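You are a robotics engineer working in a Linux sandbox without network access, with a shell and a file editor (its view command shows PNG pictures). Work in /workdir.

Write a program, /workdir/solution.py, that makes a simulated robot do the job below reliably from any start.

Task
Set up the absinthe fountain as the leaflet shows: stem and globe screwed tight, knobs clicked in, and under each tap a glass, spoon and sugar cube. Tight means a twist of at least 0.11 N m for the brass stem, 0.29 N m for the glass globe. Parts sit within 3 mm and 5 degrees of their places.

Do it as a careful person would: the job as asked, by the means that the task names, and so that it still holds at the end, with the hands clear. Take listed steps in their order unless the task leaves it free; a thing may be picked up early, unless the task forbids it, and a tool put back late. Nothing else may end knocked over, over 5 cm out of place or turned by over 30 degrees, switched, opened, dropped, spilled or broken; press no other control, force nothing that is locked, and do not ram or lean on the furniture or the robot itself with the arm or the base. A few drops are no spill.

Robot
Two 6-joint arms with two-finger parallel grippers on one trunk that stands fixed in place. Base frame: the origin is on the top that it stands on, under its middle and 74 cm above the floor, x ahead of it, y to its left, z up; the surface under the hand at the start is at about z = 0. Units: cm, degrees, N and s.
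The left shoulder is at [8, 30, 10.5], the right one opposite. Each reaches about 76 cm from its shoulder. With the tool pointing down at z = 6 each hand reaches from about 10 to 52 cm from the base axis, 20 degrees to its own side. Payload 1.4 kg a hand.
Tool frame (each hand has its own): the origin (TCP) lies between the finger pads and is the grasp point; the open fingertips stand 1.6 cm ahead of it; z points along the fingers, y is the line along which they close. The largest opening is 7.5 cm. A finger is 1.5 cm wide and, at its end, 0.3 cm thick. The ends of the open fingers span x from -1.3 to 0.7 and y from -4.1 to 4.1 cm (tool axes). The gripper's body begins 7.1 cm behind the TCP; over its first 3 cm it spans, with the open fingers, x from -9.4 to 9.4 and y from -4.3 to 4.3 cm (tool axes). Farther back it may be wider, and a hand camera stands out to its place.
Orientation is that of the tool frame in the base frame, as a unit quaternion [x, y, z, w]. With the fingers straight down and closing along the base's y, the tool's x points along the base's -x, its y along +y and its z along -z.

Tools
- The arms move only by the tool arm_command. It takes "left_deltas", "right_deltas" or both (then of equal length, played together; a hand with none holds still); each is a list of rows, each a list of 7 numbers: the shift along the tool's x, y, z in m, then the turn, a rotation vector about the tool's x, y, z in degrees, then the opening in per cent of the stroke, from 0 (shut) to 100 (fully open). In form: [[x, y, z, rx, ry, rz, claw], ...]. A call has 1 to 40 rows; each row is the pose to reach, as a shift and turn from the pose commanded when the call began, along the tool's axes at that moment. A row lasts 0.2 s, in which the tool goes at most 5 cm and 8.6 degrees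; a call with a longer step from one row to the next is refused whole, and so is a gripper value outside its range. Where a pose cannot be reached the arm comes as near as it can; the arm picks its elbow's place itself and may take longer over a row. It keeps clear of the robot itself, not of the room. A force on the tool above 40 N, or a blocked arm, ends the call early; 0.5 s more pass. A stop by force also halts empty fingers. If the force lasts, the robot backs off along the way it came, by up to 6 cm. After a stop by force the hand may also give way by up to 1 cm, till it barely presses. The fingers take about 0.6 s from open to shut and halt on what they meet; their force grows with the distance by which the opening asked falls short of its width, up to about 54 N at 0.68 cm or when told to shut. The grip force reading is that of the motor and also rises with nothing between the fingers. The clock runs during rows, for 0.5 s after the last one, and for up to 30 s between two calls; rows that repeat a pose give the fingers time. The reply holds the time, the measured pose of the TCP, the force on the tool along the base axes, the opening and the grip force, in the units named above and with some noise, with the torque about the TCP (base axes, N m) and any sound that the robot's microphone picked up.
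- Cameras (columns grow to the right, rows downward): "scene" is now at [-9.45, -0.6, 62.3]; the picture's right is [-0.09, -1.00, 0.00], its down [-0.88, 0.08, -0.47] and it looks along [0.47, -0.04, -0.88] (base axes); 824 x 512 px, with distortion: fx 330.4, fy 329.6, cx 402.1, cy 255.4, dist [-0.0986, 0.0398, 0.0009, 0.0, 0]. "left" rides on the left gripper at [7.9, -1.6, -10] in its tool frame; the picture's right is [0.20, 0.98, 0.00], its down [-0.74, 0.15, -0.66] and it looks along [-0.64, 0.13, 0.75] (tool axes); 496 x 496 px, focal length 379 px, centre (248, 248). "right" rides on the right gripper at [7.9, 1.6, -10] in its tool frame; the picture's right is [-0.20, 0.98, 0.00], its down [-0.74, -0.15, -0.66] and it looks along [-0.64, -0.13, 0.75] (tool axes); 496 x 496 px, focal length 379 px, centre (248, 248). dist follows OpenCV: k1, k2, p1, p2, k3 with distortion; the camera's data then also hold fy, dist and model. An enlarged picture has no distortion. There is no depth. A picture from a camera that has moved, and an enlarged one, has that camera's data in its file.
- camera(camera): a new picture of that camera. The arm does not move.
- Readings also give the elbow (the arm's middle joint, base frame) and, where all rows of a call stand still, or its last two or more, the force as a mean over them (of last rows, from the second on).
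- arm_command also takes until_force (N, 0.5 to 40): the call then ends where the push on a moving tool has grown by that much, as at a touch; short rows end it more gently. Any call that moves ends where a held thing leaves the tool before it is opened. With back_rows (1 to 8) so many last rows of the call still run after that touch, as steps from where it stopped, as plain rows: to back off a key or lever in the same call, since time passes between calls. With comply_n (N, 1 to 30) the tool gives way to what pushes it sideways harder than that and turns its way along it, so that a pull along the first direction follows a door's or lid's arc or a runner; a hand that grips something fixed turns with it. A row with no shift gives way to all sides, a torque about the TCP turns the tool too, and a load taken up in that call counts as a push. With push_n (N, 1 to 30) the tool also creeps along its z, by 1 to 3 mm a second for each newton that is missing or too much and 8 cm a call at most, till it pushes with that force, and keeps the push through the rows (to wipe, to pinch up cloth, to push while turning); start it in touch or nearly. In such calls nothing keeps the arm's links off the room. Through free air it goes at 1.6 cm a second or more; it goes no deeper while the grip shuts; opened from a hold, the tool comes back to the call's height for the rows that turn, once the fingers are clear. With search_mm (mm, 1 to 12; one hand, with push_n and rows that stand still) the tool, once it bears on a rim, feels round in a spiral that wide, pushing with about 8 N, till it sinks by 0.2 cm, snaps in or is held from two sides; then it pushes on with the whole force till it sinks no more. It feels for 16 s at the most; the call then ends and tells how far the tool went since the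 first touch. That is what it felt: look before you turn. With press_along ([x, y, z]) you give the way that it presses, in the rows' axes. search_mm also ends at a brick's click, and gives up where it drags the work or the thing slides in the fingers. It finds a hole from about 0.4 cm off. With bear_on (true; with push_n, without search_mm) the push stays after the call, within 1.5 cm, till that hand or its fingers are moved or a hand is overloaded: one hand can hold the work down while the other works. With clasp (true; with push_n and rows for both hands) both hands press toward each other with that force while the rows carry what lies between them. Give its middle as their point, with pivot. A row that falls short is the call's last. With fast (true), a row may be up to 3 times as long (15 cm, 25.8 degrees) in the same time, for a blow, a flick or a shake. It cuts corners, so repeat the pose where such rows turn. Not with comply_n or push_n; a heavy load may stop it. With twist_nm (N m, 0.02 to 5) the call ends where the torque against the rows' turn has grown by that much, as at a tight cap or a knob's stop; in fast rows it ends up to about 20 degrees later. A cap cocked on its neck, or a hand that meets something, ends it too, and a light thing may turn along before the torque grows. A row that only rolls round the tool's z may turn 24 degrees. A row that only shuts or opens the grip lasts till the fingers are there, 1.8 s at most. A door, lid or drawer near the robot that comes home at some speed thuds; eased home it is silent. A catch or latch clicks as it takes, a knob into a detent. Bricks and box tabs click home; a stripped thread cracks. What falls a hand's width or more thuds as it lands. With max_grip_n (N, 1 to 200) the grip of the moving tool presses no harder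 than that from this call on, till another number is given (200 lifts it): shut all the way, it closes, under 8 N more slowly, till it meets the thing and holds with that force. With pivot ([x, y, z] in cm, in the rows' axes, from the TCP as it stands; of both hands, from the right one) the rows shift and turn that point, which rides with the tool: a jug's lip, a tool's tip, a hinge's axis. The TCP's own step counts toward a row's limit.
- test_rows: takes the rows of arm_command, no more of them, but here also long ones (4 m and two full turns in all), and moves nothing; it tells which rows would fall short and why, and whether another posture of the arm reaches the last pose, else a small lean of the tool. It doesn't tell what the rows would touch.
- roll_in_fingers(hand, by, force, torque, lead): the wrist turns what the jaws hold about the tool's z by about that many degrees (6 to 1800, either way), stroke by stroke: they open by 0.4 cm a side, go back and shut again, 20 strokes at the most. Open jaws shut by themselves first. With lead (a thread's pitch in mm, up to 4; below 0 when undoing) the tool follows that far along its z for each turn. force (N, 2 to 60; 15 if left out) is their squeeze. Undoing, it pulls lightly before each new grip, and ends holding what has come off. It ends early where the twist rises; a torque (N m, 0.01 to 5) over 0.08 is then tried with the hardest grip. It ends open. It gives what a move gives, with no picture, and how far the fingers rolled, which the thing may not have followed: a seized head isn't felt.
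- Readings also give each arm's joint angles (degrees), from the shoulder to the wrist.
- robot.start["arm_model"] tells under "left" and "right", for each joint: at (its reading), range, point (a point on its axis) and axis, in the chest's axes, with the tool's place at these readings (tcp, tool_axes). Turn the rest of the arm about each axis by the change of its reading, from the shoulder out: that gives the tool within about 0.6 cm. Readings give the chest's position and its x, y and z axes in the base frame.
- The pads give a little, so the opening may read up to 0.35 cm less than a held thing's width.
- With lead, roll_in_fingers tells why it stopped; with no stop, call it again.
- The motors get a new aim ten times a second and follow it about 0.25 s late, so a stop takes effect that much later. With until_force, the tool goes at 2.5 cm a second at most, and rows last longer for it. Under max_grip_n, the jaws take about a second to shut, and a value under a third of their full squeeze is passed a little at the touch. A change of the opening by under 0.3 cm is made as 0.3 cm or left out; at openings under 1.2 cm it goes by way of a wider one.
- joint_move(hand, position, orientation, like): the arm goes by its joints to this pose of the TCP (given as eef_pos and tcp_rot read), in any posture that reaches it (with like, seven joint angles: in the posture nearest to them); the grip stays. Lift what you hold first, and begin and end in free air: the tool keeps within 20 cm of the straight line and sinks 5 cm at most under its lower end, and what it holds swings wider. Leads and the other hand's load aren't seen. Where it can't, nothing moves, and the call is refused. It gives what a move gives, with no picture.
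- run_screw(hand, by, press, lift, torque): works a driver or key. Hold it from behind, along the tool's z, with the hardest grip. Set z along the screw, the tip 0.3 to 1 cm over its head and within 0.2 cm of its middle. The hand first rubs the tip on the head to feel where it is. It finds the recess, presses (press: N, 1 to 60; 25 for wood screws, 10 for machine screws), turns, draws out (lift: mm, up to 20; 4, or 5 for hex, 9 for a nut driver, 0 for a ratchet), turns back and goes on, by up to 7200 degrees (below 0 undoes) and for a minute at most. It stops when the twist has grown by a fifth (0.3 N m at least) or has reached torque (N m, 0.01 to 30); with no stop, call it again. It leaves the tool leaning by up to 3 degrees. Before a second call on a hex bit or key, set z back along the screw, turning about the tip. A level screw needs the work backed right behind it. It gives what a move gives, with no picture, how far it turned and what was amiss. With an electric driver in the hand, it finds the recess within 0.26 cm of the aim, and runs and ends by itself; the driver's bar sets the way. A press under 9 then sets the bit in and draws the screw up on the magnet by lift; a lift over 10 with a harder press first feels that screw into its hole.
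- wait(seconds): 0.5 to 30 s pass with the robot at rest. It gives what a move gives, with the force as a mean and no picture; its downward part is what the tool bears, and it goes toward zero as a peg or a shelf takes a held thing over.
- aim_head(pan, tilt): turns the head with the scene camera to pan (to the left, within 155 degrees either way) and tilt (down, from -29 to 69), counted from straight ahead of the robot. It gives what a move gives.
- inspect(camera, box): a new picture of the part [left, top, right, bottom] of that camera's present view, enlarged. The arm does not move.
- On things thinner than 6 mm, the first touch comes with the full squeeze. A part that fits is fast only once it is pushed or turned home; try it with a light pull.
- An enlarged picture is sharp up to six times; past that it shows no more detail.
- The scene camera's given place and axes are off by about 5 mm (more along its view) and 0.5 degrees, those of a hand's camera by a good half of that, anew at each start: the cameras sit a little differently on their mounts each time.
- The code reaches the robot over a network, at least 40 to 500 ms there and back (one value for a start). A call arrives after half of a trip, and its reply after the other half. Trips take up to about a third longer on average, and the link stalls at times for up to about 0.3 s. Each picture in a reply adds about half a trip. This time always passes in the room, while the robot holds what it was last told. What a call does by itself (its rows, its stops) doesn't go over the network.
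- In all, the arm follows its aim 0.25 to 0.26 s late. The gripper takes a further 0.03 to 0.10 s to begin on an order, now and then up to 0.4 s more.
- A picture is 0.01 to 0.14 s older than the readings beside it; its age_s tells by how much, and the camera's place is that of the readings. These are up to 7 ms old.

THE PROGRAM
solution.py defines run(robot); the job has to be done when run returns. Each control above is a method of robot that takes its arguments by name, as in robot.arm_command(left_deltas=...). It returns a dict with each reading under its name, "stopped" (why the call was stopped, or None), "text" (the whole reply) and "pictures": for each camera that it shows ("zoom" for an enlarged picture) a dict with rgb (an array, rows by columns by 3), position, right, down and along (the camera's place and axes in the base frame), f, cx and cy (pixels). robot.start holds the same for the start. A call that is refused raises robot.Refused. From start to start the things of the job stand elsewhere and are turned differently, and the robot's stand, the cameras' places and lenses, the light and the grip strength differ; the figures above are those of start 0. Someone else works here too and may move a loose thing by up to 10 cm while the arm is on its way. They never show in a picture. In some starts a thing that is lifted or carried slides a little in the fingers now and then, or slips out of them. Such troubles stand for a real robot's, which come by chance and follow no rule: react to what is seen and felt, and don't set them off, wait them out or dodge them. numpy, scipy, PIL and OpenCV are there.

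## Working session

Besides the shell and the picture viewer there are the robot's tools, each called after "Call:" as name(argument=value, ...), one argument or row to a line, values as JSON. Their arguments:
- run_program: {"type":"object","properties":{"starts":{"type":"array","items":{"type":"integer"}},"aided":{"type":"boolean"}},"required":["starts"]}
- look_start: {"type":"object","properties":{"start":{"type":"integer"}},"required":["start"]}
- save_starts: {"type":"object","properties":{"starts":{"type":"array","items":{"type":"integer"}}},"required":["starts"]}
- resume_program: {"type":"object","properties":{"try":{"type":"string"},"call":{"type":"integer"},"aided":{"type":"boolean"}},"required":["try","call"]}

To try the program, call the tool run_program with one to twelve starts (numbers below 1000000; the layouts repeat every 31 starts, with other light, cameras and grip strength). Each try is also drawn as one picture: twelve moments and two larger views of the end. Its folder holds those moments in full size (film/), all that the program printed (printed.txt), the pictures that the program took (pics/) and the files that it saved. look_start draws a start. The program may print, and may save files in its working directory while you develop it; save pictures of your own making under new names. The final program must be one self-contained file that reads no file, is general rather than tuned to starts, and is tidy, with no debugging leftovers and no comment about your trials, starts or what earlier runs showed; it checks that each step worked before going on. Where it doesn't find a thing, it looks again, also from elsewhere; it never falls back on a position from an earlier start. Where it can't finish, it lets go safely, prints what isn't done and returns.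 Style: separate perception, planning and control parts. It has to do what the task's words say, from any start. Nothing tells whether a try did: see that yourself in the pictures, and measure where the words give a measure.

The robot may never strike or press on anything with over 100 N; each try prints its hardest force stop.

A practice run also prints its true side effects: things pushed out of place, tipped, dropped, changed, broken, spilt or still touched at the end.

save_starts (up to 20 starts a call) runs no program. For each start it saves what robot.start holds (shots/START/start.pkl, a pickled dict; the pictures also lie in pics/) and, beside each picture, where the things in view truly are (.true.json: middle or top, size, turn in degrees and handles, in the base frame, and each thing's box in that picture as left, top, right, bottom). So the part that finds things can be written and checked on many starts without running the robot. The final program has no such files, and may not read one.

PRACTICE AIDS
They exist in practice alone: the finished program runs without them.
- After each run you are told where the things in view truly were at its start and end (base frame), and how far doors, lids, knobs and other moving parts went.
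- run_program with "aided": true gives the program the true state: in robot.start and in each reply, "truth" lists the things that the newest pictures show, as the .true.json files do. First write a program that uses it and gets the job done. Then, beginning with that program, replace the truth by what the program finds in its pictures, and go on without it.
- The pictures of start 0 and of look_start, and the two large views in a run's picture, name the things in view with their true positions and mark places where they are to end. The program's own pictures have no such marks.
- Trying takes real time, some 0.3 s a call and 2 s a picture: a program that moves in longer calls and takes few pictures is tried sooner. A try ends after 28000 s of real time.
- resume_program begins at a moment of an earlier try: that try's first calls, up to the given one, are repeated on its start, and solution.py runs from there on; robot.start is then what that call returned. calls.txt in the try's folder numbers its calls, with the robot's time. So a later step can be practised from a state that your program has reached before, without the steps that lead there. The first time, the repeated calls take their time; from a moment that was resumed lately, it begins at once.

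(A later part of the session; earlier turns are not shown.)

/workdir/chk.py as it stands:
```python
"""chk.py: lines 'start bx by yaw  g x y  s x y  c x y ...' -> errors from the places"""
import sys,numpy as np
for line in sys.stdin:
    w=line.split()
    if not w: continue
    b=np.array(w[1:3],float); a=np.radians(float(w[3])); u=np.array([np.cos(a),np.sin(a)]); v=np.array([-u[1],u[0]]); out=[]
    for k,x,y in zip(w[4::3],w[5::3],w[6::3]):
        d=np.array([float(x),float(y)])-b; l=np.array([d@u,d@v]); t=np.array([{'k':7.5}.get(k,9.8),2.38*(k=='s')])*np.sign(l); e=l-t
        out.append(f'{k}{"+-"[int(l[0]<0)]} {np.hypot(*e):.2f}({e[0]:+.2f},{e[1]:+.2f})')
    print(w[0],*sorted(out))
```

```bash
cd /workdir; cp solution.py data/final_073.py; python chk.py <<'E'
161 27.3 26.4 -92 g 26.9 16.7 s 30.0 35.9 c 27.5 36.1 g 27.6 36.1 s 29.3 16.5 c 26.8 16.5 k 27.5 33.9 k 27.0 18.9
162 32.5 -18.6 -90 g 32.5 -8.8 s 30.1 -28.4 c 32.5 -8.8 g 32.5 -28.5 s 30.0 -8.8 c 32.5 -28.3 k 32.6 -11.2 k 32.5 -26.2
163 32.7 11.1 -88.6 g 33.0 1.3 s 30.1 20.9 c 33.0 1.4 g 32.4 20.9 s 30.6 1.3 c 32.4 20.8 k 32.4 18.7 k 33.0 3.7
164 15.4 2.2 -88.3 g 15.2 12.1 s 17.6 12.1 c 15.3 12.1 g 15.6 -7.5 s 18.1 -7.4 c 15.7 -7.5 k 15.7 -5.2 k 15.1 9.8
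165 32.1 2.1 -85 g 31.1 11.8 s 29.0 11.7 c 31.2 11.9 g 32.9 -7.6 s 30.8 -7.8 c 33.1 -7.7 k 31.3 9.6 k 32.9 -5.3
167 22.9 -4.5 177 g 32.6 -5.1 s 32.7 -2.7 c 13.0 -4.1 g 13.2 -4.1 s 13.2 -1.7 c 32.5 -5.2 k 15.4 -4.2 k 30.4 -4.9
168 18.5 21.1 -91 g 18.4 11.3 s 21.2 30.7 c 18.3 11.3 g 18.7 30.8 s 20.8 11.2 c 18.7 30.7 k 18.6 28.6 k 18.4 13.6
169 33.5 4.1 -91 g 33.3 -5.7 s 31.2 14.0 c 33.2 -5.6 g 33.7 13.9 s 30.8 -5.6 c 33.6 13.9 k 33.4 -3.4 k 33.5 11.6
170 31.8 -10.1 -90.4 g 31.7 -0.3 s 29.4 -0.3 c 31.7 -0.3 g 31.6 -19.9 s 29.2 -19.8 c 31.6 -19.8 k 31.9 -2.6 k 31.6 -17.6
E
ls -d runs/*_start11 runs/*_start42 runs/*_start104 runs/*_start135 runs/*_start73 2>/dev/null; for r in runs/*_start11 runs/*_start104 runs/*_start135; do echo == $r; tail -c 900 $r/printed.txt; done
```

```text
161 c+ 0.19(+0.11,-0.15) c- 0.17(+0.10,-0.14) g+ 0.11(-0.09,-0.06) g- 0.10(+0.10,-0.04) k+ 0.04(+0.01,-0.04) k- 0.06(-0.00,-0.06) s+ 0.04(+0.02,-0.04) s- 0.21(+0.21,-0.01)
162 c+ 0.10(-0.10,-0.00) c- 0.00(+0.00,+0.00) g+ 0.10(+0.10,-0.00) g- 0.00(+0.00,+0.00) k+ 0.10(+0.10,-0.00) k- 0.14(+0.10,+0.10) s+ 0.02(-0.00,-0.02) s- 0.12(+0.00,-0.12)
163 c+ 0.11(-0.10,+0.06) c- 0.11(+0.10,-0.06) g+ 0.06(+0.00,+0.06) g- 0.06(-0.00,-0.06) k+ 0.15(-0.09,+0.12) k- 0.16(-0.11,-0.11) s+ 0.07(-0.05,+0.04) s- 0.06(-0.06,+0.02)
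164 c+ 0.10(-0.10,+0.01) c- 0.22(-0.10,+0.19) g+ 0.13(-0.10,-0.09) g- 0.14(-0.10,+0.09) k+ 0.12(-0.09,+0.08) k- 0.13(-0.11,-0.07) s+ 0.13(-0.12,+0.03) s- 0.12(-0.03,+0.11)
165 c+ 0.15(+0.05,+0.14) c- 0.06(-0.04,-0.04) g+ 0.08(-0.07,-0.05) g- 0.16(+0.05,-0.15) k+ 0.16(-0.06,+0.15) k- 0.15(-0.04,-0.14) s+ 0.23(-0.05,+0.22) s- 0.13(-0.03,+0.13)
167 c+ 0.16(+0.11,+0.12) c- 0.26(+0.18,+0.20) g+ 0.14(-0.09,+0.11) g- 0.12(+0.08,+0.09) k+ 0.09(+0.01,+0.09) k- 0.01(-0.01,+0.01) s+ 0.10(+0.03,+0.09) s- 0.13(+0.11,+0.07)
168 c+ 0.03(+0.00,-0.03) c- 0.20(+0.20,+0.03) g+ 0.07(+0.00,+0.07) g- 0.10(+0.10,+0.03) k+ 0.03(+0.00,+0.03) k- 0.03(-0.00,-0.03) s+ 0.11(+0.06,+0.09) s- 0.22(+0.15,+0.15)
169 c+ 0.16(-0.10,-0.13) c- 0.07(-0.00,-0.07) g+ 0.03(+0.00,-0.03) g- 0.03(-0.00,+0.03) k+ 0.03(+0.00,+0.03) k- 0.13(+0.00,-0.13) s+ 0.16(-0.05,-0.15) s- 0.11(-0.06,-0.09)
170 c+ 0.17(-0.10,-0.13) c- 0.17(+0.00,-0.17) g+ 0.13(+0.00,-0.13) g- 0.17(+0.00,-0.17) k+ 0.15(+0.00,-0.15) k- 0.05(-0.00,+0.05) s+ 0.17(-0.08,-0.15) s- 0.09(+0.02,-0.09)
runs/011_start11
runs/039_start11
runs/040_start11
runs/047_start11
runs/049_start11
runs/061_start104
runs/066_start135
== runs/011_start11
/workdir/runs/011_start11 True 2
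== runs/039_start11
  at run 2207
  at main 2221
  at find_base 1816
  at gather 1795
  at find 1757
  at _ex 2217
  at examine 1747
FAILED TypeError('Fit.__init__() takes from 2 to 3 positional arguments but 4 were given')
   [7] checkpoint crash
== runs/040_start11
32|46s|MISSING|['crossarm', 'knob']|base 0.55 e0.3|leafl 0.59[ 64. -52.]|dish 0.81 e0.3|globe 0.48 e0.3|glass 0.75 e0.3|glass 0.75 e0.4|stem 0.91 e0.3|lid 0.80 e0.5|spoon 0.81 e0.4|spoon 0.80 e0.4|cube 0.78 e0.4|cube 0.77 e0.4|rest 0.00[ 47. -56.]|leafl 0.61[74. 60.]|stand 0.50[29. 35.]|pick  0.58[35. 12.]|block 0.51[ 41. -72.]
== runs/047_start11
on
Setback: the cube cannot be reached
[450]   ^ at fill>adjust>hold_on
Setback: the knob is not where it was
[453]   ^ at fill>insert>bring>take>reach
[453] look again ['knob']
[455] still missing []
Setback: no way was found to bring the knob to its place
[455]   ^ at fill>insert>bring
Setback: no way was found to bring the knob to its place
[455]   ^ at fill>insert>bring
Setback: no way was found to bring the knob to its place
[455]   ^ at fill>insert>bring
Setback: no way was found to bring the knob to its place
[455]   ^ at fill>insert>bring
Setback: no way was found to bring the knob to its place
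[455]   ^ at fill>insert>bring
Setback: no way was found to bring the knob to its place
[455]   ^ at fill>insert>bring
Setback: no way was found to bring the knob to its place
[455]   ^ at fill>insert>bring
Not done: cube, knob, knob, globe, lid

END calls 456 real 667s cpu 157s sim 778.7
== runs/049_start11
[40] look again ['crossarm', 'knob']
[103] still missing []
stem@252 glass@280 glass@311 spoon@336 spoon@366 cube@394 [431] examine cube
[437]   -> True [0.17 0.95] [0.1  0.   0.03]0.0t0
cube@437 crossarm@475 knob@540 Setback: a straight move is out of reach
[543]   ^ at fill>insert>bring>take>reach>glide>line
knob@639 globe@769 lid@805 The fountain is set up.

END calls 807 real 1639s cpu 177s sim None
== runs/061_start104
ound
[840]   ^ at find_all
[840] look again ['spoon']
[902] still missing ['spoon']
Setback: no spoon was found
[902]   ^ at find_all
[902] look again ['spoon']
[963] still missing ['spoon']
Setback: no spoon was found
[963]   ^ at find_all
[963] look again ['spoon']
[1034] still missing ['spoon']
Setback: no spoon was found
[1034]   ^ at find_all
[1034] look again ['spoon']
[1101] still missing ['spoon']
Setback: no spoon was found
[1101]   ^ at find_all
[1101] look again ['spoon']
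[1161] still missing ['spoon']
Setback: no spoon was found
[1161]   ^ at find_all
[1161] look again ['spoon']
[1231] still missing ['spoon']
Setback: no spoon was found
[1231]   ^ at find_all
[1231] look again ['spoon']
[1298] still missing ['spoon']
Setback: no spoon was found
[1298]   ^ at find_all
Not done: spoon, cube, cube, crossarm, knob, knob, globe, lid

END calls 1299 real 2796s cpu 1081s sim 3384.4
== runs/066_start135
[42] look again ['crossarm', 'knob']
[106] still missing []
stem@248 glass@291 glass@329 spoon@364 spoon@411 [443] examine cube
[443]   -> False [0.22 0.38] None
Setback: the cube is not quite in its place
[443]   ^ at fill
[470] examine cube
[470]   -> False [0.23 1.89] None
Setback: the cube is not quite in its place
[470]   ^ at fill
cube@495 cube@533 crossarm@575 knob@639 Setback: a straight move is out of reach
[644]   ^ at fill>insert>bring>take>reach>glide>line
[719] examine crossarm
[722]   -> False [0.12 1.4 ] None
knob@722 crossarm@741 globe@872 lid@905 [907] examine spoon
[913]   -> True [0.21 0.79] None
The fountain is set up.

END calls 914 real 1351s cpu 274s sim 1636.0
```

View /workdir/runs/073_start166/film.png

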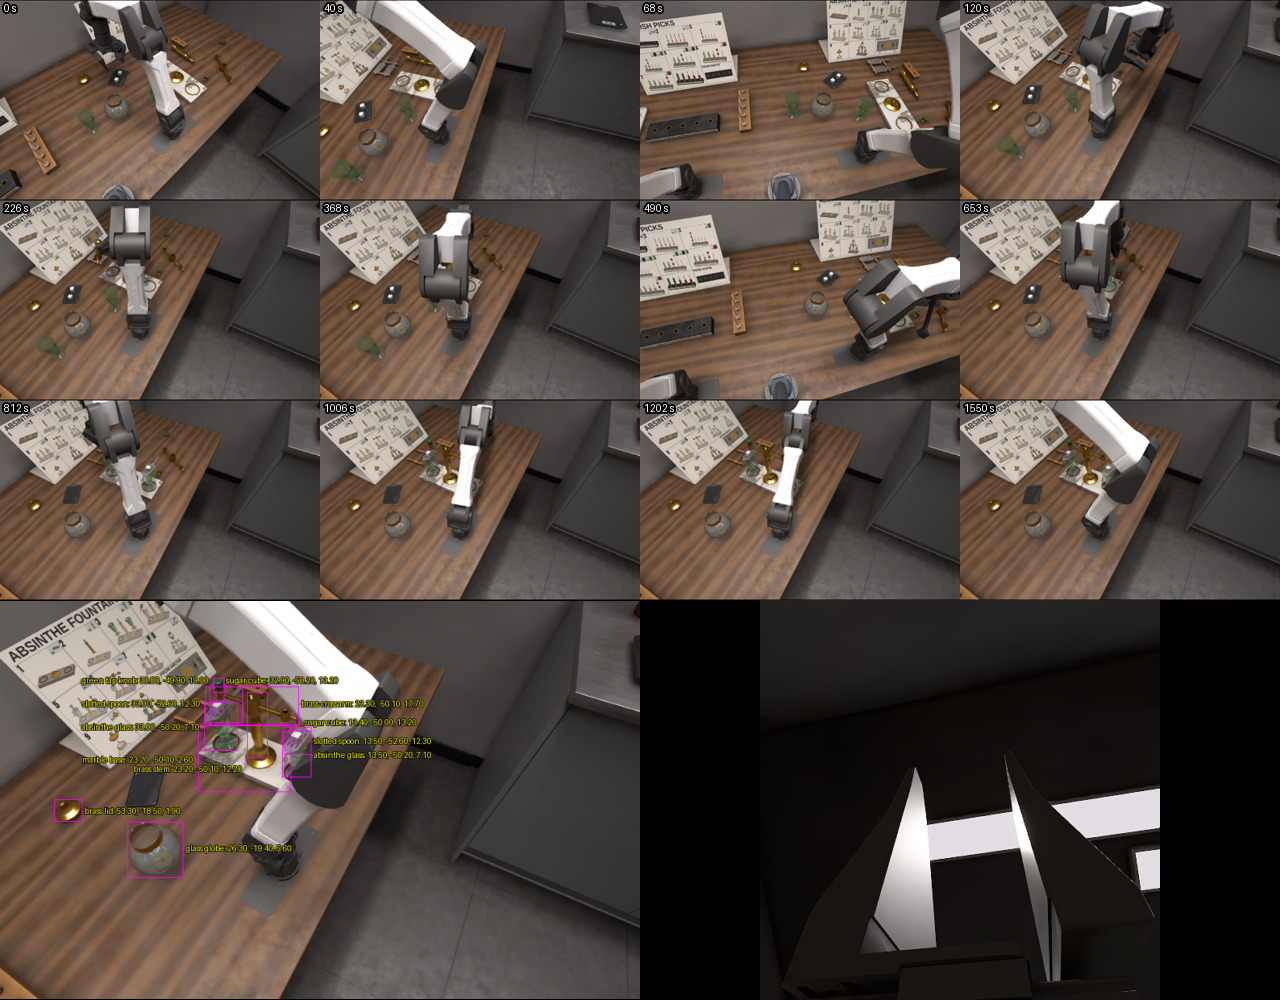

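```bash
cd /workdir; cat src/47_grasps.py; cat dev.py
```

```text
# ------------------------------------------------------------------------------------------------
# Planning: grasps and stops
# ------------------------------------------------------------------------------------------------

LENS = (7.9, 0, -10)   # about where a hand's camera is, in the tool frame
LIFT = 2.0   # a thing is lifted and lowered by this much straight up


class Grip:
    """A family of grasps on one kind of thing: tool poses in the thing's frame.

    A spot is a point of the thing and how far ahead of the grasp point it lies. Tilts count from
    fingers that point down the thing's axis. Each row of `poses` is one grasp, repeated for all the
    thing's like turns. The open hand comes and goes by `back`. A grip that is not `firm` only
    serves to move a thing about on the table. In a `flat` one the pads square the thing up. For a
    thin thing the fingertips go farther by `press`, to bear on what it lies on.
    """

    def __init__(self, kind, width, force, spots, tilts, best_tilt, ways=(np.eye(4),), spare=0.9, back=3.5,
                 firm=True, flat=False, press=0):
        self.width, self.force, self.opening = width, force, min(OPENING, width + 2 * spare)
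        self.back, self.firm, self.flat, self.press = back, firm, flat, press
        shut, opened = finger_balls(width), np.vstack([finger_balls(self.opening), hand_balls(1)])
        poses, costs = [], []
        for (rank, (spot, depth)), tilt, way in itertools.product(enumerate(spots), tilts, ways):
            pose = shift(*spot) @ way @ rot_y(180 - tilt) @ shift(0, 0, -depth)
            gaps = [(SHAPES[kind].distance(apply(pose, b[:, :3])) - b[:, 3]).min() for b in (shut, opened)]
            if (gaps[0] > -0.1 or not firm) and gaps[1] > 0.2:
                hidden = hidden_by([Thing("fingers", Frame(pose), fingers_shape(width))], SHAPES[kind].skin,
                                   apply(pose, LENS)).mean()
                poses.append(TURNS[kind] @ pose)
                awkward = min(abs(tilt - best_tilt) / 30, 1.5) + 0.5 * rank
                costs.append(awkward + 3 * hidden + 4 * (not firm) + 20 * press)
        self.poses, self.costs = np.array(poses), np.array(costs)

    def unturned(self, grasp):
        """The first of the grasps that are like this one. Goals are laid out for it."""
        return self.poses[np.abs(self.poses - grasp).sum((2, 3)).min(1).argmin(), 0]


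def on_axis(*spots):
    return [((0, 0, height), depth) for height, depth in spots]


SIDEWAYS = (54, 62, 70, 78, 86, 98, 112, 126, -72, -84, -96, -110, -124)
ACROSS = rot_z([90, 270])
GRIPS = {
    "stem": [Grip("stem", 2.44, 50, on_axis((6.8, 0.55), (8.8, 0.55)), SIDEWAYS, 64, back=4.5),
             Grip("stem", 2.44, 50, on_axis((7.3, 1.15)), (*range(45, 150, 15), *range(-135, -40, 15)), 90,
                  spare=0.65, firm=False)],
    "glass": [Grip("glass", 5.8, 18, on_axis((9.0, 0)), (-15, 0, 12, 24, 36, 48, 60, 74, 88, -60, -74, -88), 20,
                   back=4.5),
              Grip("glass", 4.55, 18, on_axis((5.5, 0.3)), (75, 95, 115, -85, -105), 90, spare=1, back=4.5,
                   firm=False)],
    "spoon": [Grip("spoon", 1.0, 25, [((0, -6.9, 0.1), 0.8)], (-36, -24, -12, 0, 12, 24, 33, 42), 10, ACROSS, 0.8, 2.5),
              *(Grip("spoon", width, 25, [((0, y, 0.1), depth) for depth in (1.3, 1.75)], (-12, 0, 12), 0, ACROSS,
                     0.7, 2.5, firm, press=0.35) for width, y, firm in ((1.0, -6.9, True), (3.3, 0, False)))],
    "cube": [Grip("cube", 1.6, 10, on_axis((1.05, 1.1), (1.15, 1.25)), (-15, 0, 12, 24, 34, 44, 52, 60, 68), 5,
                  spare=0.55, back=2.5, flat=True)],
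    "crossarm": [Grip("crossarm", 3.3, 40, on_axis((1.9, 0.3), (2.5, 1.1)), (10, 24, 34, 43, 50), 35,
                      rot_z(range(0, 180, 15)))],
    "knob": [Grip("knob", 1.76, 50, on_axis((2.7, 1.05), (2.7, 1.28)), SIDEWAYS, 62, spare=0.7, back=3),
             Grip("knob", 1.9, 20, on_axis((2.7, 1.28), (2.7, 1.48)), (75, 100, 128), 90, rot_x([-30, 30, 150, 210]),
                  1.0, 3, False),
             Grip("knob", 3.6, 20, on_axis((1.8, 1.28)), (75, 100, 128), 90, rot_x([-90, 90]), 0.7, 3, False)],
    "globe": [Grip("globe", 5.4, 40, on_axis((10.5, 0.5)), (15, 40, 50, 60, 70, 80, 90, -70, -90), 62, back=4.5)],
    "lid": [Grip("lid", 1.56, 35, on_axis((3.15, 0.95), (3.3, 1.2)), (0, 20, 40, 48, 52, 56), 50, back=2.5)],
}
TWISTS = {
    "stem": Grip("stem", 2.44, 50, on_axis((6.8, 0.3), (8.8, 0.3)), (36, 44, 52, 60, 70, 80), 55, back=4),
    "globe": Grip("globe", 5.4, 40, on_axis((10.5, 0.3)), (40, 48, 56, 64, 72, 80), 60, back=4),
}
DRAG = Grip("stem", 2.2, 50, on_axis((3.2, 0.55)), (48, 54, 60, 66), 60)
HOVER = 0.5
PUSH = Grip("knob", 0, 30, on_axis((KNOB_HEIGHT + HOVER, 1.6)), range(-28, 44, 4), 0, spare=0, back=2.5)


def pose_costs(space, grip, tools, lift, caution=0):
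    """What it costs to take or leave a thing with the tool at these poses; infinite where it can't.

    A caution of 1 widens the margins, and one of -1 narrows them.
    """
    shape, tools, least_room = tools.shape[:-2], tools.reshape(-1, 4, 4), 2.5 + 2 * caution
    stages = [(0, 0, grip.opening, 0.08), (0, lift, grip.width, 0.5), (grip.back, 0, grip.opening, 0.5),
              (grip.back / 2, 0, grip.opening, 0.2), (0, lift / 2, grip.width, 0.2)]
    balls = np.vstack([finger_balls(grip.opening)[:8], hand_balls(space.arm.side)[[0, 3, -1]]])
    above = (tools[:, 2, :3] @ balls[:, :3].T + tools[:, 2, 3:] > balls[:, 3] - 0.1).all(1)
    alive = np.flatnonzero(above & (grip.firm | (tools[:, 2, 3] < GLASS_HEIGHT - 1)))
    costs = np.zeros(len(tools))
    for check in (False, True):
        for back, up, width, needed in stages if check else stages[:3]:
            q = space.arm.solve(shift(0, 0, up) @ tools[alive] @ shift(0, 0, -back))
            room = np.minimum(space.arm.room(q) if check else joint_room(q), 81 - np.abs(q[:, 4]))
            alive, q, room = alive[room > least_room], q[room > least_room], room[room > least_room]
            if check and len(alive):
                gaps = space.clearance(q, width)
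                spare = np.maximum(gaps - needed - caution * (0.1 + 0.4 * needed), 0)
                costs[alive] += 2 / room + (q[:, 4] / 170) ** 2 + 0.25 * np.maximum(2 - gaps, 0) + 0.2 / (spare + 0.25)
                costs[alive] += sum(2 * np.exp(-(norm((q - bad) * EFFORT) / 7) ** 2) for bad in space.arm.mishaps)
                alive = alive[spare > 0]
    result = np.full(len(tools), np.inf)
    result[alive] = costs[alive]
    return result.reshape(shape)


class Goal:
    """Where a thing is to go: equally good poses, on the base if one is given, each with a cost.

    The thing comes straight down from `lift` above.
    """

    def __init__(self, poses, base=None, lift=LIFT, costs=0):
        self.local, self.base, self.lift = np.reshape(poses, (-1, 4, 4)), base, lift
        self.costs = np.broadcast_to(costs, len(self.local))

    @property
    def poses(self):
        return self.local if self.base is None else self.base.pose @ self.local

    @property
    def pose(self):
        return self.poses[0]

    def only(self, index):
        return Goal(self.local[index], self.base, self.lift)


Hold = collections.namedtuple("Hold", "arm grip grasp")
Route = collections.namedtuple("Route", "cost hold first_stop")


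def cheapest_chain(first, last, holding, links, detour):
    """The cheapest run of holds that changes at up to three stops: its cost, first hold and stops."""
    reached, trail, best = first, [], (np.inf, None, [])
    for _ in range(3):
        arrivals = reached + links
        departures = (arrivals.min(1) + detour)[:, None] + links + holding
        trail.append((arrivals.argmin(1), departures.argmin(0)))
        reached = departures.min(0)
        if (reached + last).min() < best[0]:
            hold, halts = (reached + last).argmin(), []
            for came_with, halted_at in reversed(trail):
                halts.insert(0, halted_at[hold])
                hold = came_with[halts[0]]
            best = (reached + last).min(), hold, halts
    return best


class Planner:
    """Finds how a thing gets to its goal: with which arm and grasp, and by which stops on the table."""

    def __init__(self, arms, things, eye):
        self.arms, self.things, self.eye = arms, things, eye
        self.spots, self.table = np.zeros((0, 2)), np.zeros((0, 2))
        self.fences, self.caution = [UNSEEN], 0

    def mark_out(self):
        """Takes the table to lie between the parts seen so far, and keeps the arms from going far beyond them."""
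        self.spots = np.vstack([self.spots] + [t.corners()[:, :2] for t in self.things if t.kind in PARTS | FLOORS])
        sides = ConvexHull(self.spots).equations
        grid = np.array(list(itertools.product(np.arange(14, 52, 4.0), np.arange(*REACH[:, 1], 4.0))))
        self.table = grid[(grid @ sides[:, :2].T + sides[:, 2]).max(1) < 1]
        right, left = self.spots[:, 1].min(), self.spots[:, 1].max()
        known = [right, left] + [thing.position[1] for thing in self.things if thing.kind in BULK]
        self.fences = [fence((REACH[1, 0], 200), (-200, 200)), fence((-200, -28), (-200, 200)),
                       fence((-200, 200), (-200, min(right - 30, -62))), fence((-200, 200), (max(left + 30, 62), 200)),
                       flank((-200, min(known) - 10)), flank((max(known) + 10, 200))]

    def imagine(self, gone=(), added=(), caution=None):
        """A planner for the table as it will be without some things and with others."""
        planner = copy.copy(self)
        planner.things = [thing for thing in self.things if thing not in gone] + list(added)
        planner.caution = self.caution if caution is None else caution
        return planner

    def space(self, arm, without=None, other_parked=True):
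        """The arm's free space. What rides on a thing is left out with it."""
        other = self.arms[arm is self.arms[0]]
        things = [thing for thing in self.things if not (without and thing.frame.rides_on(without.frame))]
        things += [Thing(thing.kind, thing.frame, BULK[thing.kind]) for thing in things if thing.kind in BULK]
        things += [other.guard] + (other.parked_body() if other_parked else other.body())
        return Space(arm, things + self.fences)

    def viewpoints(self, arm, point, thing=None):
        """Postures in which a hand's camera looks down at a point, on a thing or not, the handiest first."""
        random, count = np.random.default_rng(0), 8000
        tools = (rot_z(random.uniform(-180, 180, count)) @ rot_y(random.uniform(130, 205, count))
                 @ rot_z(random.normal(0, 20, count)))
        sight = tools[:, :3, :3] @ arm.mount[:3, :3] @ unit([0, -0.33, 1])
        reach = random.uniform(24, 55, count)
        eyes = point - reach[:, None] * sight
        tools[:, :3, 3] = eyes - tools[:, :3, :3] @ arm.mount[:3, 3]
        q = arm.solve(tools)
        blockers = [other for other in self.things if thing and other is not thing and not other.holds(point)]
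        blockers += [each.pedestal for each in self.arms]
        good = (arm.room(q) > 6) & (sight[:, 2] < -0.3) & ~hidden_by(blockers, eyes, point)
        q, gaps = q[good], self.space(arm).clearance(q[good], OPENING)
        costs = reach[good] + 20 * sight[good, 2] - 6 * gaps
        return q[gaps > 2][np.argsort(costs[gaps > 2])[:60]]

    def vantage(self, point, thing=None):
        """The arm that best looks at a point, and its viewpoints."""
        options = {arm: self.viewpoints(arm, point, thing)[:30] for arm in self.arms}
        arm = max(options, key=lambda arm: len(options[arm]) - 0.2 * norm(arm.foot[:3, 3] - point))
        return arm, options[arm]

    def landmark(self, arm):
        """The thing by which an arm is best calibrated, the base before all, and viewpoints on it."""
        things = [thing for kind in ("base", "crossarm", "stem", "glass", "spoon", "lid", "globe")
                  for thing in self.things if thing.kind == kind and not any(a.held is thing for a in self.arms)]
        options = [(thing, self.viewpoints(arm, thing.middle)) for thing in things]
        return max(options, key=lambda option: min(len(option[1]), 20))

    def goal_costs(self, space, grip, goal, grasps, in_hand=False):
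        """The cost of each grasp (rows) at each of a goal's poses (columns)."""
        tools = goal.poses @ grasps[:, None]
        costs = pose_costs(space, grip, tools, goal.lift, -1 if in_hand else self.caution) + goal.costs
        good = np.isfinite(costs)
        if good.any() and goal.base:
            costs[good] += 1.5 * space.shades(space.arm.solve(tools[good]), goal.pose[:3, 3], self.eye)
            costs[good] += 2 * space.blinds(shift(0, 0, 0.7) @ tools[good])
        return costs if grip.firm or not goal.base else costs + np.inf

    def stops(self, thing, goal):
        """Poses in which a thing could be set down on the way, the handiest first, and their costs.

        A held thing can also go back to where it was taken from.
        """
        others = [other for other in self.things if other is not thing]
        if thing.kind == "spoon":
            poses = [other.pose @ perch for other in others if lean(other.pose) < 5
                     for perch in PERCHES.get(other.kind, ())]
            others, margin = [other for other in others if other.kind not in PERCHES], 0.8
        else:
            attitudes = RESTS[thing.kind][:1]
            attitudes += [rest for rest in RESTS[thing.kind][1:] if abs(lean(rest) - lean(thing.pose)) < 20]
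            turned = [rot_z(yaw) @ attitude for attitude in attitudes
                      for yaw in range(0, 360 // len(TURNS[thing.kind]) if lean(attitude) < 1 else 360, 30)]
            poses = shift(*self.table.T, 0)[:, None] @ np.array(turned)
            others, margin = others + [POLE] + [arm.guard for arm in self.arms], 2.5
        poses = np.reshape(poses, (-1, 4, 4))
        outline = thing.shape.skin[::len(thing.shape.skin) // 30 + 1]
        poses = poses[distances(others, apply(poses, outline), np.zeros(len(outline)), -FAR) > margin]
        costs = 5 + 0.02 * (norm(poses[:, :3, 3] - thing.position) + norm(poses[:, :3, 3] - goal.pose[:3, 3]))
        order = np.argsort(costs + np.random.default_rng(0).exponential(1.5, len(costs)))
        sources = np.reshape([arm.source for arm in self.arms if arm.held is thing], (-1, 4, 4))
        return np.vstack([sources, poses[order]]), np.append([6] * len(sources), costs[order])

    def route(self, thing, goal, by_stops=True):
        """The best way to the goal from the table or from the hand that holds the thing, or None."""
        spaces = {arm: self.space(arm, thing) for arm in self.arms}
        held = next((Hold(arm, arm.grip, inverse(thing.frame.pose)) for arm in self.arms if arm.held is thing), None)
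        families = [(arm, grip, grip.poses[:, 0], False) for arm in self.arms for grip in GRIPS[thing.kind]]
        holding = np.concatenate([grip.costs for _, grip, *_ in families])
        holds, first = [], []
        for arm, grip, *_ in families:
            costs = pose_costs(spaces[arm], grip, thing.pose @ grip.poses, LIFT, self.caution) + (np.inf if held else 0)
            holds += [Hold(arm, grip, row[turn]) for row, turn in zip(grip.poses, costs.argmin(1))]
            first += list(costs.min(1) + grip.costs)
        if held:
            families.append((held.arm, held.grip, held.grasp[None], True))
            holds, first, holding = holds + [held], first + [0], np.append(holding, np.inf)

        def leaving(where):
            return np.concatenate([self.goal_costs(spaces[arm], grip, where, grasps, in_hand)
                                   for arm, grip, grasps, in_hand in families])

        first, last = np.array(first), leaving(goal).min(1)
        if np.isfinite(first + last).any():
            return Route((first + last).min(), holds[(first + last).argmin()], goal)
        if not by_stops or np.isinf(first).all() or np.isinf(last).all():
            return None
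        (stops, detours), turns = self.stops(thing, goal), TURNS[thing.kind]
        links, cost = np.zeros((0, len(holds))), np.inf
        while len(links) < min(len(stops), 600):
            costs = leaving(Goal(stops[len(links):len(links) + 40, None] @ turns))
            links = np.vstack([links, costs.reshape(len(holds), -1, len(turns)).min(2).T])
            cost, hold, halts = cheapest_chain(first, last, holding, links, detours[:len(links)])
            if np.isfinite(cost) and len(links) >= 120 * len(halts) - 40:
                break
        return Route(cost, holds[hold], Goal(stops[halts[0]] @ turns)) if np.isfinite(cost) else None

    def hold(self, thing, grip):
        """The handiest hold on a thing that is to stay about where it is, and its cost."""
        best = np.inf, None
        for arm in self.arms:
            costs = pose_costs(self.space(arm, thing), grip, thing.pose @ grip.poses, 0.7) + grip.costs[:, None]
            if costs.min() < best[0]:
                best = costs.min(), Hold(arm, grip, grip.poses.reshape(-1, 4, 4)[costs.argmin()])
        return best

    def staging(self, thing, goal, present):
        """Poses on the table, free now as well, from which a thing will get to its goal in one go."""
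        both = self.imagine(added=[other for other in present.things if other not in self.things])
        others = self.imagine([thing])
        handy = (pose for pose in both.stops(thing, goal)[0][:300]
                 if others.route(Thing(thing.kind, Frame(pose)), goal, False))
        return np.array(list(itertools.islice(handy, 20)))

    def stroke(self, thing):
        """The best hold to turn an upright part clockwise, or None, and by how many degrees at a time."""
        grip, best = TWISTS[thing.kind], (np.inf, None, 0)
        for arm in self.arms:
            costs = pose_costs(self.space(arm, thing), grip, thing.pose @ grip.poses, 0.4)
            worst = np.maximum.accumulate([np.roll(costs, steps, 1) for steps in range(11)])[3:]
            total = worst + grip.costs[:, None] + 30 / np.arange(3, 11)[:, None, None]
            steps, row, turn = np.unravel_index(total.argmin(), total.shape)
            if total.min() < best[0]:
                best = total.min(), Hold(arm, grip, grip.poses[row, turn]), 10 * (steps + 3)
        return best[1:]

    def push(self, knob):
        """The hold in which pushing a knob strains the wrist least, or None. Fingertips on top serve best."""
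        best = np.inf, None
        for arm, grip in itertools.product(self.arms, (PUSH, GRIPS["knob"][0])):
            grasps = grip.poses.reshape(-1, 4, 4)
            costs = pose_costs(self.space(arm, None if grip is PUSH else knob), grip, knob.pose @ grasps, 0.5)
            q = arm.solve(knob.pose @ grasps)
            pressing = arm.pressing(q, knob.position, 18)
            costs += np.abs(pressing - q).max(1) / 2 + (-joint_room(pressing)).clip(0) + 5 * (grip is not PUSH)
            if costs.min() < best[0]:
                best = costs.min(), Hold(arm, grip, grasps[costs.argmin()])
        return best[1]
"""development helpers: load the sources into one namespace"""
import glob, pickle, time, os, sys
import numpy as np
np.set_printoptions(precision=2,suppress=True,linewidth=200)
for _f in sorted(glob.glob('/workdir/src/[0-9]*.py')):
    exec(compile(open(_f).read(),_f,'exec'),globals())
from PIL import Image
from mont import mont
KIND={'marble base':'base','brass stem':'stem','brass crossarm':'crossarm','green tap knob':'knob','absinthe glass':'glass','glass globe':'globe','brass lid':'lid','slotted spoon':'spoon','sugar cube':'cube'}
def draw(view,things,others=(),scale=1,color=None):
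    im=cv2.resize(view.rgb,None,fx=scale,fy=scale,interpolation=cv2.INTER_CUBIC)
    for th in things:
        t=Trace(view,th,list(others)+list(things),400)
        if not len(t): continue
        for p,r in zip(view.project(t.points())[0]*scale-.5,t.rim):
            cv2.circle(im,(int(p[0]*16),int(p[1]*16)),12,color or ((0,255,255) if r else (255,0,255)),-1,cv2.LINE_AA,4)
    return im
def true_pose(t):
    k=KIND[t['name']]; c=np.array(t['centre'],float)
    if k in('stem','knob'): return None
    T=shift(c[0],c[1],c[2]-t['size'][2]/2 if t['foot_top_z'][0]>.2 else 0)@rot_z(t['yaw'])
    return T@shift(0,2.38,0) if k=='spoon' else T
import types; _m=types.ModuleType('sol'); sys.modules['sol']=_m
for _n,_v in list(globals().items()):
    if isinstance(_v,type): setattr(_m,_v.__name__,_v)
def crash(run,name='crash'): return pickle.load(open(f'/workdir/runs/{run}/{name}.pkl','rb'))[1]
def ck(run,name): return pickle.load(open(f'/workdir/runs/{run}/ck/{name}.pkl','rb'))[1]
```

```bash
cd /workdir; cat src/40_arm.py src/45_room.py; W=170 ./lg.sh 066_start135 575 722 'cand|agree|revise|fit|ease|        ' | head -70; ls runs/066_start135/ck
```

```text
# ------------------------------------------------------------------------------------------------
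# Planning: the arms
# ------------------------------------------------------------------------------------------------

LOWER = np.array([-140, -88, 28, -88, -88, -118.0])
UPPER = np.array([140, 118, 175, 88, 88, 118.0])
RAISED = np.array([0, -10, 80, 40, 0, 0.0])
PARKED = np.array([0, -24, 76, -14, 0, 0.0])
UPPER_ARM, FOREARM, WRIST = np.array([0, 0, 26.4]), np.array([-6, 0, 24.5]), np.array([0, 0, 7.4])
TOOL = np.array([4.4, 0, 16.63])

# How far an arm's readings may be off: the place and lean of its foot, then its six joints.
ARM_SPREAD = np.array([1.1, 0.7, 0.4, 0.5, 0.7, 0.3, 0.6, 0.6, 0.8, 2.6, 1.9, 2.6])
STIFFNESS = np.array([80, 80, 80, 10, 10, 10.0])   # of the joints, in N m a radian
WEIGHTS = {"stem": 1.7, "glass": 1.1, "crossarm": 1.6, "globe": 2.6}   # in N; the other parts are light
ARM_PLAY = np.diag(np.square([0.08] * 3 + [math.radians(0.25)] * 3))


def link_frames(foot, q):
    """The frames of the six links and of the tool, for any number of postures."""
    q = np.moveaxis(np.asarray(q, float), -1, 0)
    joints = [rot_z(q[0]), shift(2, 0, 0) @ rot_y(q[1]), shift(*UPPER_ARM) @ rot_y(q[2]),
              shift(*FOREARM) @ rot_y(q[3]), shift(*WRIST) @ rot_x(q[4]), rot_z(q[5]), shift(*TOOL)]
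    return list(itertools.accumulate(joints, np.matmul, initial=foot))[1:]


def joint_angles(T):
    """The postures that put the tool at poses given from the arm's foot, or as near as the arm gets."""
    wrist = T[..., :3, 3] - T[..., :3, :3] @ TOOL
    swing = np.degrees(np.arctan2(wrist[..., 1], wrist[..., 0]))
    M = rot_z(-swing) @ T
    pitch = (np.arctan2(M[..., 0, 2], M[..., 2, 2]) + 1) % (2 * np.pi) - 1
    ahead, high = norm(wrist[..., :2]) - 2 - WRIST[2] * np.sin(pitch), wrist[..., 2] - WRIST[2] * np.cos(pitch)
    a, b = norm(UPPER_ARM), norm(FOREARM)
    bend = np.arccos(np.clip((ahead ** 2 + high ** 2 - a * a - b * b) / (2 * a * b), -1, 1))
    shoulder = np.arctan2(ahead, high) - np.arctan2(b * np.sin(bend), a + b * np.cos(bend))
    elbow = bend + math.atan2(-FOREARM[0], FOREARM[2])
    rest = [shoulder, elbow, pitch - shoulder - elbow, -np.arcsin(np.clip(M[..., 1, 2], -1, 1)),
            np.arctan2(M[..., 1, 0], M[..., 1, 1])]
    return np.stack([swing] + [np.degrees(angle) for angle in rest], -1)


def joint_room(q):
    return np.minimum(q - LOWER, UPPER - q).min(-1)


class Arm:
    """One arm: its readings, and what the cameras have shown about where it truly is."""

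    def __init__(self, name, side):
        self.name, self.side = name, side
        self.foot = shift(6, 30 * side, 10.5)
        self.error, self.doubt = np.zeros(len(ARM_SPREAD)), np.diag(ARM_SPREAD ** 2)
        self.slack = np.eye(4)
        self.frame = Frame()
        self.lens = Frame(parent=self.frame)
        self.q = self.reading = self.width = self.aim = None
        self.held = self.grip = self.source = None   # what it holds, how, and where that was taken from
        self.seat = None                             # the held thing's pose in the hand, and its covariance
        self.opening, self.engaged = OPENING, False
        self.snags, self.mishaps = [], []            # postures in which it met something, or anything went wrong
        self.palm = Thing("palm", self.frame, PALM)
        self.pedestal = Thing("pedestal", Frame(self.foot), PEDESTAL)
        self.guard = Thing("guard", Frame(self.foot), GUARD)
        self.lens_mount = Thing("lens mount", self.frame, lens_mount_shape(side))
        self.link_shapes = [Shape().solid(rod(a - 0.7 * r * unit(np.subtract(b, a)),
                                              b + 0.7 * r * unit(np.subtract(b, a)), r))
                            for _, a, b, r in LINKS]

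    def read(self, reply):
        self.reading = pose_of(Rotation.from_quat(reply[self.name + "_tcp_rot"]).as_matrix(),
                               reply[self.name + "_eef_pos"])
        self.width = reply[self.name + "_width"]
        self._update()

    def _update(self):
        self.q = self._posture(self.error)
        self.frame.reset(self.present())

    def _foot_as_read(self, error):
        return self.foot @ from_twist(np.concatenate([error[:3], np.radians(error[3:6])]))

    def _posture(self, error):
        """The true posture behind the present reading, if that has these errors."""
        return joint_angles(inverse(self._foot_as_read(error)) @ self.reading @ self.slack) - error[6:]

    def as_read(self, q):
        """What the tool's pose reads as when the arm truly stands in a posture."""
        return link_frames(self._foot_as_read(self.error), q + self.error[6:])[-1] @ inverse(self.slack)

    def links(self, q):
        return link_frames(self.foot, q)

    def tool(self, q):
        return self.links(q)[-1]

    def present(self):
        return self.tool(self.q)

    def solve(self, T):
        return joint_angles(inverse(self.foot) @ T)

    def room(self, q):
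        """Degrees left to a joint's limit, truly and as read, or till the wrist is over the arm's foot."""
        pitches = np.radians(np.cumsum(q[..., 1:4], -1))
        links = np.array([UPPER_ARM, FOREARM, WRIST])
        out = 2 + np.sin(pitches) @ links[:, 2] + np.cos(pitches) @ links[:, 0]
        return np.min([joint_room(q), joint_room(self.solve(self.as_read(q))) + 0.5, 2 * (out - 8.5)], 0)

    def _screws(self, q, point):
        """How each joint (rows) shifts a point of the tool, in m, and turns the tool."""
        frames = self.links(q)
        axes = np.stack([frame[..., :3, k] for frame, k in zip(frames, (2, 1, 1, 1, 0, 2))], -2)
        levers = point[..., None, :] - np.stack([frame[..., :3, 3] for frame in frames[:6]], -2)
        return np.concatenate([np.cross(axes, levers / 100), axes], -1)

    def pressing(self, q, point, down, twist=0):
        """What to command so that the soft joints, held at q, press down on a point and twist clockwise."""
        return q - np.degrees(self._screws(q, point) @ [0, 0, down, 0, 0, twist] / STIFFNESS)

    def bearing(self, q):
        """What to command so that the soft joints stand at q under the weight of what the hand holds."""
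        if not self.held:
            return q
        middle = apply(self.held.frame.pose, self.held.shape.bounds.mean(0))
        return self.pressing(q, (self.tool(q) @ [*middle, 1])[..., :3], -WEIGHTS.get(self.held.kind, 0))

    def _sensitivity(self):
        """How the tool's true pose changes with each of the errors."""
        reading, columns = self.as_read(self.q), []
        for nudge in 0.01 * np.eye(len(self.error)):
            error = self.error + nudge
            changed = link_frames(self._foot_as_read(error), self.q + error[6:])[-1] @ inverse(self.slack)
            columns.append(to_twist(inverse(changed) @ reading) / 0.01)
        return np.column_stack(columns)

    def loosen(self):
        """Frees the tool's frame for a fit, as far as it is in doubt."""
        self.slack = np.eye(4)
        self._update()
        J = self._sensitivity()
        self.frame.reset(spread=J @ self.doubt @ J.T + ARM_PLAY)

    def learn(self):
        """Takes what a fit made of the tool's frame into the arm's model; the slack takes the rest."""
        frame = self.frame
        gain = self.doubt @ self._sensitivity().T @ np.linalg.inv(frame.covariance)
        self.error = self.error + gain @ to_twist(inverse(frame.expected) @ frame.pose)
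        self.doubt = self.doubt - gain @ (frame.covariance - frame.posterior) @ gain.T
        self.doubt = self.doubt + np.diag((0.02 * ARM_SPREAD) ** 2)
        self.slack = inverse(self.reading) @ self.as_read(self.solve(frame.pose))
        self._update()

    def fingers(self):
        return Thing("fingers", self.frame, fingers_shape(round(self.width, 1)))

    def _body(self, q, frame):
        frames = self.links(q)
        links = [Thing("link", Frame(frames[link[0]]), shape) for link, shape in zip(LINKS, self.link_shapes)]
        hand = [Thing(part.kind, frame, part.shape) for part in (self.palm, self.lens_mount, self.fingers())]
        return hand + links + [self.pedestal]

    def body(self):
        """The arm as it stands now, as things."""
        return self._body(self.q, self.frame)

    def parked_body(self):
        return self._body(PARKED, Frame(self.tool(PARKED)))


# ------------------------------------------------------------------------------------------------
# Planning: clearance and paths
# ------------------------------------------------------------------------------------------------

TRAVEL_GAP = 1.5     # kept from everything on the way
FAR = 4.0            # clearances are not told apart beyond this
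EFFORT = np.array([0.5, 0.5, 0.4, 0.25, 0.2, 0.12])   # cm that a degree of each joint may move the hand
POLE = Thing("pole", Frame(), Shape().solid(rod((0, 0, 0), (0, 0, 3), 6))
             .solid(np.vstack([rod((0, 0, 0), (0, 0, 30), 3.5), rod((-9, 0, 55), (-9, 0, 70), 9)])))


def fence(x, y):
    return Thing("fence", Frame(), Shape().solid(box_corners(x, y, (-10, 200))))


def flank(y):
    """Room for whatever may stand on the table between these limits: low things in front, a leaflet behind."""
    profile = (14, -10), (14, 10.5), (23, 14), (66, 28), (200, 28), (200, -10)
    return Thing("fence", Frame(), Shape().solid([(x, side, z) for x, z in profile for side in y]))


REACH = np.array([(-3, -105), (71, 105)])        # two corners of the area in which the arms work
UNSEEN = flank((-200, 200))                      # where things may stand that are not found yet
TALL = ("glass", "globe")                        # parts that an arm could knock over
STANDING = Thing("fence", Frame(), Shape().solid(box_corners((14, 200), (-200, 200), (-10, 11.5))))   # room for them


def link_balls():
    rows = []
    for link, a, b, radius in LINKS:
        count = int(norm(np.subtract(b, a)) / radius) + 2
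        rows.append((link, np.linspace(a, b, count), np.full(count, radius)))
    return rows


LINK_BALLS = link_balls()


def distances(things, points, radii, floor=0):
    """The least distance from each row of balls to the things and the table."""
    least = np.minimum((points[..., 2] - radii).min(-1) - floor, FAR)
    low, high = (points - radii[:, None]).min(1) - FAR, (points + radii[:, None]).max(1) + FAR
    for thing in things:
        corners = thing.corners()
        rows = np.flatnonzero(((low < corners.max(0)) & (high > corners.min(0))).all(1))
        if len(rows):
            local = apply(inverse(thing.pose), points[rows])
            outside = np.maximum(np.maximum(thing.shape.bounds[0] - local, local - thing.shape.bounds[1]), 0)
            boxed = norm(outside) - radii
            row, ball = np.nonzero(boxed < least[rows, None].clip(0.01))
            found = thing.shape.distance(local[row, ball]) - radii[ball]
            np.minimum.at(least, rows[row], np.where(outside[row, ball].any(1),
                                                     np.maximum(found, boxed[row, ball]), found))
    return least


class Space:
    """The free space of one arm among things that stand still."""

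    def __init__(self, arm, things):
        self.arm, self.things = arm, list(things) + [POLE]
        self.least_room = min(arm.room(arm.q) - 0.5, 0)

    def clearance(self, q, width, load=None):
        """For each posture, the least distance of the arm, at one or more openings, and of a load from anything."""
        q = np.atleast_2d(q)
        result = np.full(len(q), -9.0)
        good = self.arm.room(q) > self.least_room
        if not good.any():
            return result
        frames = self.arm.links(q[good])
        balls = [finger_balls(each) for each in np.unique(np.round(width, 1))] + [hand_balls(self.arm.side)]
        balls = np.vstack(balls + ([] if load is None else [np.column_stack([load, np.zeros(len(load))])]))
        hand, radii = apply(frames[-1], balls[:, :3]), balls[:, 3]
        links = [apply(frames[link], centres) for link, centres, _ in LINK_BALLS]
        limbs = np.concatenate([links[0][:, 2:]] + links[1:], 1)
        limb_radii = np.concatenate([r for _, _, r in LINK_BALLS])[2:]
        from_shoulder = apply(inverse(frames[1]), hand)
        from_shoulder[..., 2] -= from_shoulder[..., 2].clip(0, UPPER_ARM[2])
        result[good] = np.min([distances(self.things + [self.arm.pedestal, self.arm.guard], hand, radii),
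                               distances(self.things, limbs, limb_radii) - 0.5,
                               (norm(from_shoulder) - radii).min(1) - LINKS[0][3] - 0.3], 0)
        for snag in self.arm.snags:
            result = np.minimum(result, norm((q - snag) * EFFORT) / 2 - 0.3)
        return result

    def shades(self, q, point, eye):
        """In which postures the arm hides a point from an eye."""
        frames, hand = self.arm.links(q), hand_balls(self.arm.side)
        centres = [apply(frames[-1], hand[:, :3])] + [apply(frames[link], c) for link, c, _ in LINK_BALLS]
        radii = np.concatenate([hand[:, 3]] + [r for _, _, r in LINK_BALLS])
        return (norm(np.cross(np.concatenate(centres, 1) - point, unit(eye - point))) < radii + 0.5).any(1)

    def blinds(self, tools):
        """At which poses of the tool something stands between the hand's camera and its fingertips."""
        sight = np.linspace(self.arm.mount[:3, 3], 0, 12)[1:-2]
        return distances(self.things, apply(tools, sight), np.zeros(len(sight))) < 0.6

    def levelled(self, q, upright):
        """Postures near q in which a way given in the tool frame points straight up."""
        if upright is None:
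            return q
        T = self.arm.tool(q)
        way = T[:, :3, :3] @ upright
        turn = unit(np.cross(way, UP)) * np.arccos(way[:, 2:].clip(-1, 1))
        T[:, :3, :3] = Rotation.from_rotvec(turn).as_matrix() @ T[:, :3, :3]
        return self.arm.solve(T)

    def leg(self, a, b, upright):
        """Postures from a to b, close enough together for a check."""
        share = np.linspace(0, 1, int(np.abs(b - a) @ EFFORT) + 3)[:, None]
        q = a + share * (b - a)
        level = self.levelled(q, upright)
        return level + (1 - share) * (a - level[0]) + share * (b - level[-1])

    def path(self, start, goal, width, load=None, upright=None):
        """Legs of postures that lead from start to goal, or None. Two trees grow till they meet."""
        random, ends = np.random.default_rng(0), np.array([start, goal])
        end_gaps, end_points = self.clearance(ends, width, load).clip(-1), self.arm.tool(ends)[:, :3, 3]

        def stretch(a, b):
            """The free beginning of the leg from a to b, and whether that is all of it."""
            q = self.leg(a, b, upright)
            away = norm(self.arm.tool(q)[:, None, :3, 3] - end_points)
            needed = np.minimum((end_gaps - 0.15 + 0.25 * away).min(1), TRAVEL_GAP)
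            free = (self.clearance(q[1:], width, load) >= needed[1:]) & (np.abs(np.diff(q, axis=0)).max(1) < 20)
            return (q, True) if free.all() else (q[:free.argmin() + 1], False)

        def nearest(tree, q):
            return tree[norm((np.array([branch[-1] for branch in tree]) - q) * EFFORT).argmin()]

        if stretch(start, goal)[1]:
            return [self.leg(start, goal, upright)]
        trees, routes = ([[start]], [[goal]]), []
        for turn in range(900):
            if len(routes) >= (4 if turn < 150 else 1):
                break
            tree, other = trees[turn % 2], trees[1 - turn % 2]
            targets = start + (random.random((12, 1)) * 1.6 - 0.3).clip(0, 1) * (goal - start)
            targets += random.normal(size=(12, 6)) * random.random((12, 1)) * [35, 25, 25, 35, 30, 30]
            targets[:, 1] -= 25 * random.random(12)
            targets = self.levelled(targets.clip(LOWER + 4, UPPER - 4), upright)
            target = targets[(self.clearance(targets, width, load) > TRAVEL_GAP + 1).argmax()]
            branch = nearest(tree, target)
            q, whole = stretch(branch[-1], target)
            if not whole and (len(q) < 5 or not stretch(branch[-1], target := q[len(q) * 2 // 3])[1]):
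                continue
            tree.append(branch + [target])
            for facing in (other[0], nearest(other, target)):
                if stretch(target, facing[-1])[1]:
                    routes.append((tree[-1] + facing[::-1])[::-1 if turn % 2 else 1])
                    break
        for route in routes:
            for i in range(len(route)):
                j = next((j for j in range(len(route) - 1, i + 1, -1) if stretch(route[i], route[j])[1]), i + 1)
                del route[i + 1:j]
        best = min(routes, key=lambda r: (norm(np.diff(r, axis=0) * EFFORT) + 6).sum(), default=None)
        return best and [self.leg(a, b, upright) for a, b in zip(best, best[1:])]
[575]
[575] == PLACE knob cpu 202
[577] park left
[577] take knob[ 13.9 -61.9   0.9] right tilt 78 at [-1.2  0.2  3. ]
[577] reach knob[ 13.9 -61.9   0.9] right tilt 78 at [-1.2  0.2  3. ] 
[587]    width 1.62
[588]       OFF [-0.17  0.19 -1.  ] dq [-0.2  1.1  0.9 -0.9  0.  -0.1] knob
[591] carry right goal[ 30.8 -50.3  17.3]
[592] pin_in right goal[ 30.8 -50.3  17.3] 
[592] line_up right goal[ 30.8 -50.3  17.3] 1.70  0.05
[611] lower right goal[ 30.9 -50.4  17.4] 1.20
[613] lower right goal[ 30.9 -50.4  17.4] 0.70
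[616] lower right goal[ 30.9 -50.4  17.4] 0.20
[621] let_go right
[623] click knob[ 30.9 -50.4  19.3] 
[623] park left
[623] reach knob[ 30.9 -50.4  19.3] right tilt 24 at [-0.6  0.3  5.6] 
[632] NOTE ['heard: snap']
[635] let_go right
[639]
[639] == PLACE knob cpu 216
[641] park left
[641] take knob[ 30.  -73.    0.9] right tilt 62 at [-1.1 -0.2  3.3]
[641] reach knob[ 30.  -73.    0.9] right tilt 62 at [-1.1 -0.2  3.3] 
[644]   ^ at fill>insert>bring>take>reach>glide>line
[644] SETBACK a straight move is out of reach
[644] == PLACE knob cpu 219
[646] park left
[646] take knob[ 30.4 -73.4   0.9] right tilt 84 at [-1.3  0.2  2.8]
[646] reach knob[ 30.4 -73.4   0.9] right tilt 84 at [-1.3  0.2  2.8] 
[652]    width 1.63
[655] carry right goal[ 12.4 -69.9   0.9]
[656] set_down right goal[ 12.4 -69.9   0.9] 
[656] line_up right goal[ 12.4 -69.9   0.9] 0.70  0.40
[664] lower right goal[ 12.4 -69.9   0.9] 0.03
[665] let_go right 
[669] park left
[669] take knob[ 14.  -69.    0.9] right tilt 62 at [-0.9  0.2  3.2]
[669] reach knob[ 14.  -69.    0.9] right tilt 62 at [-0.9  0.2  3.2] 
[675]    width 1.63
[679] carry right goal[ 15.9 -50.6  17.4]
[681] pin_in right goal[ 15.9 -50.6  17.4] 
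[681] line_up right goal[ 15.9 -50.6  17.4] 1.70  0.05
[693] lower right goal[ 15.8 -50.6  17.3] 1.20
[695] lower right goal[ 15.8 -50.6  17.3] 0.70
[697] lower right goal[ 15.8 -50.6  17.3] 0.20
[699] let_go right
[701] click knob[ 15.9 -50.6  19.3] 
[701] park left
[701] reach knob[ 15.9 -50.6  19.3] right tilt 24 at [-0.3  0.6  5.6] 
[712] NOTE ['heard: snap']
[715] let_go right
[719] examine crossarm
[719] close_views crossarm[ 23.4 -50.4  17.9] 
[719] park left
[722]   -> False [0.12 1.4 ] None
[722]
[722] == PLACE crossarm cpu 241
[722] swing crossarm[ 23.4 -50.4  17.9]  
[722] park left
[722] reach knob[ 30.9 -50.2  19.1] right tilt 62 at [-0.7  0.6  3.2] 
0004.pkl
0248.pkl
0291.pkl
0329.pkl
0364.pkl
0411.pkl
0443.pkl
0443x.pkl
0470.pkl
0470x.pkl
0495.pkl
0533.pkl
0575.pkl
0639.pkl
0644.pkl
0644x.pkl
0722.pkl
0741.pkl
0872.pkl
0905.pkl
```

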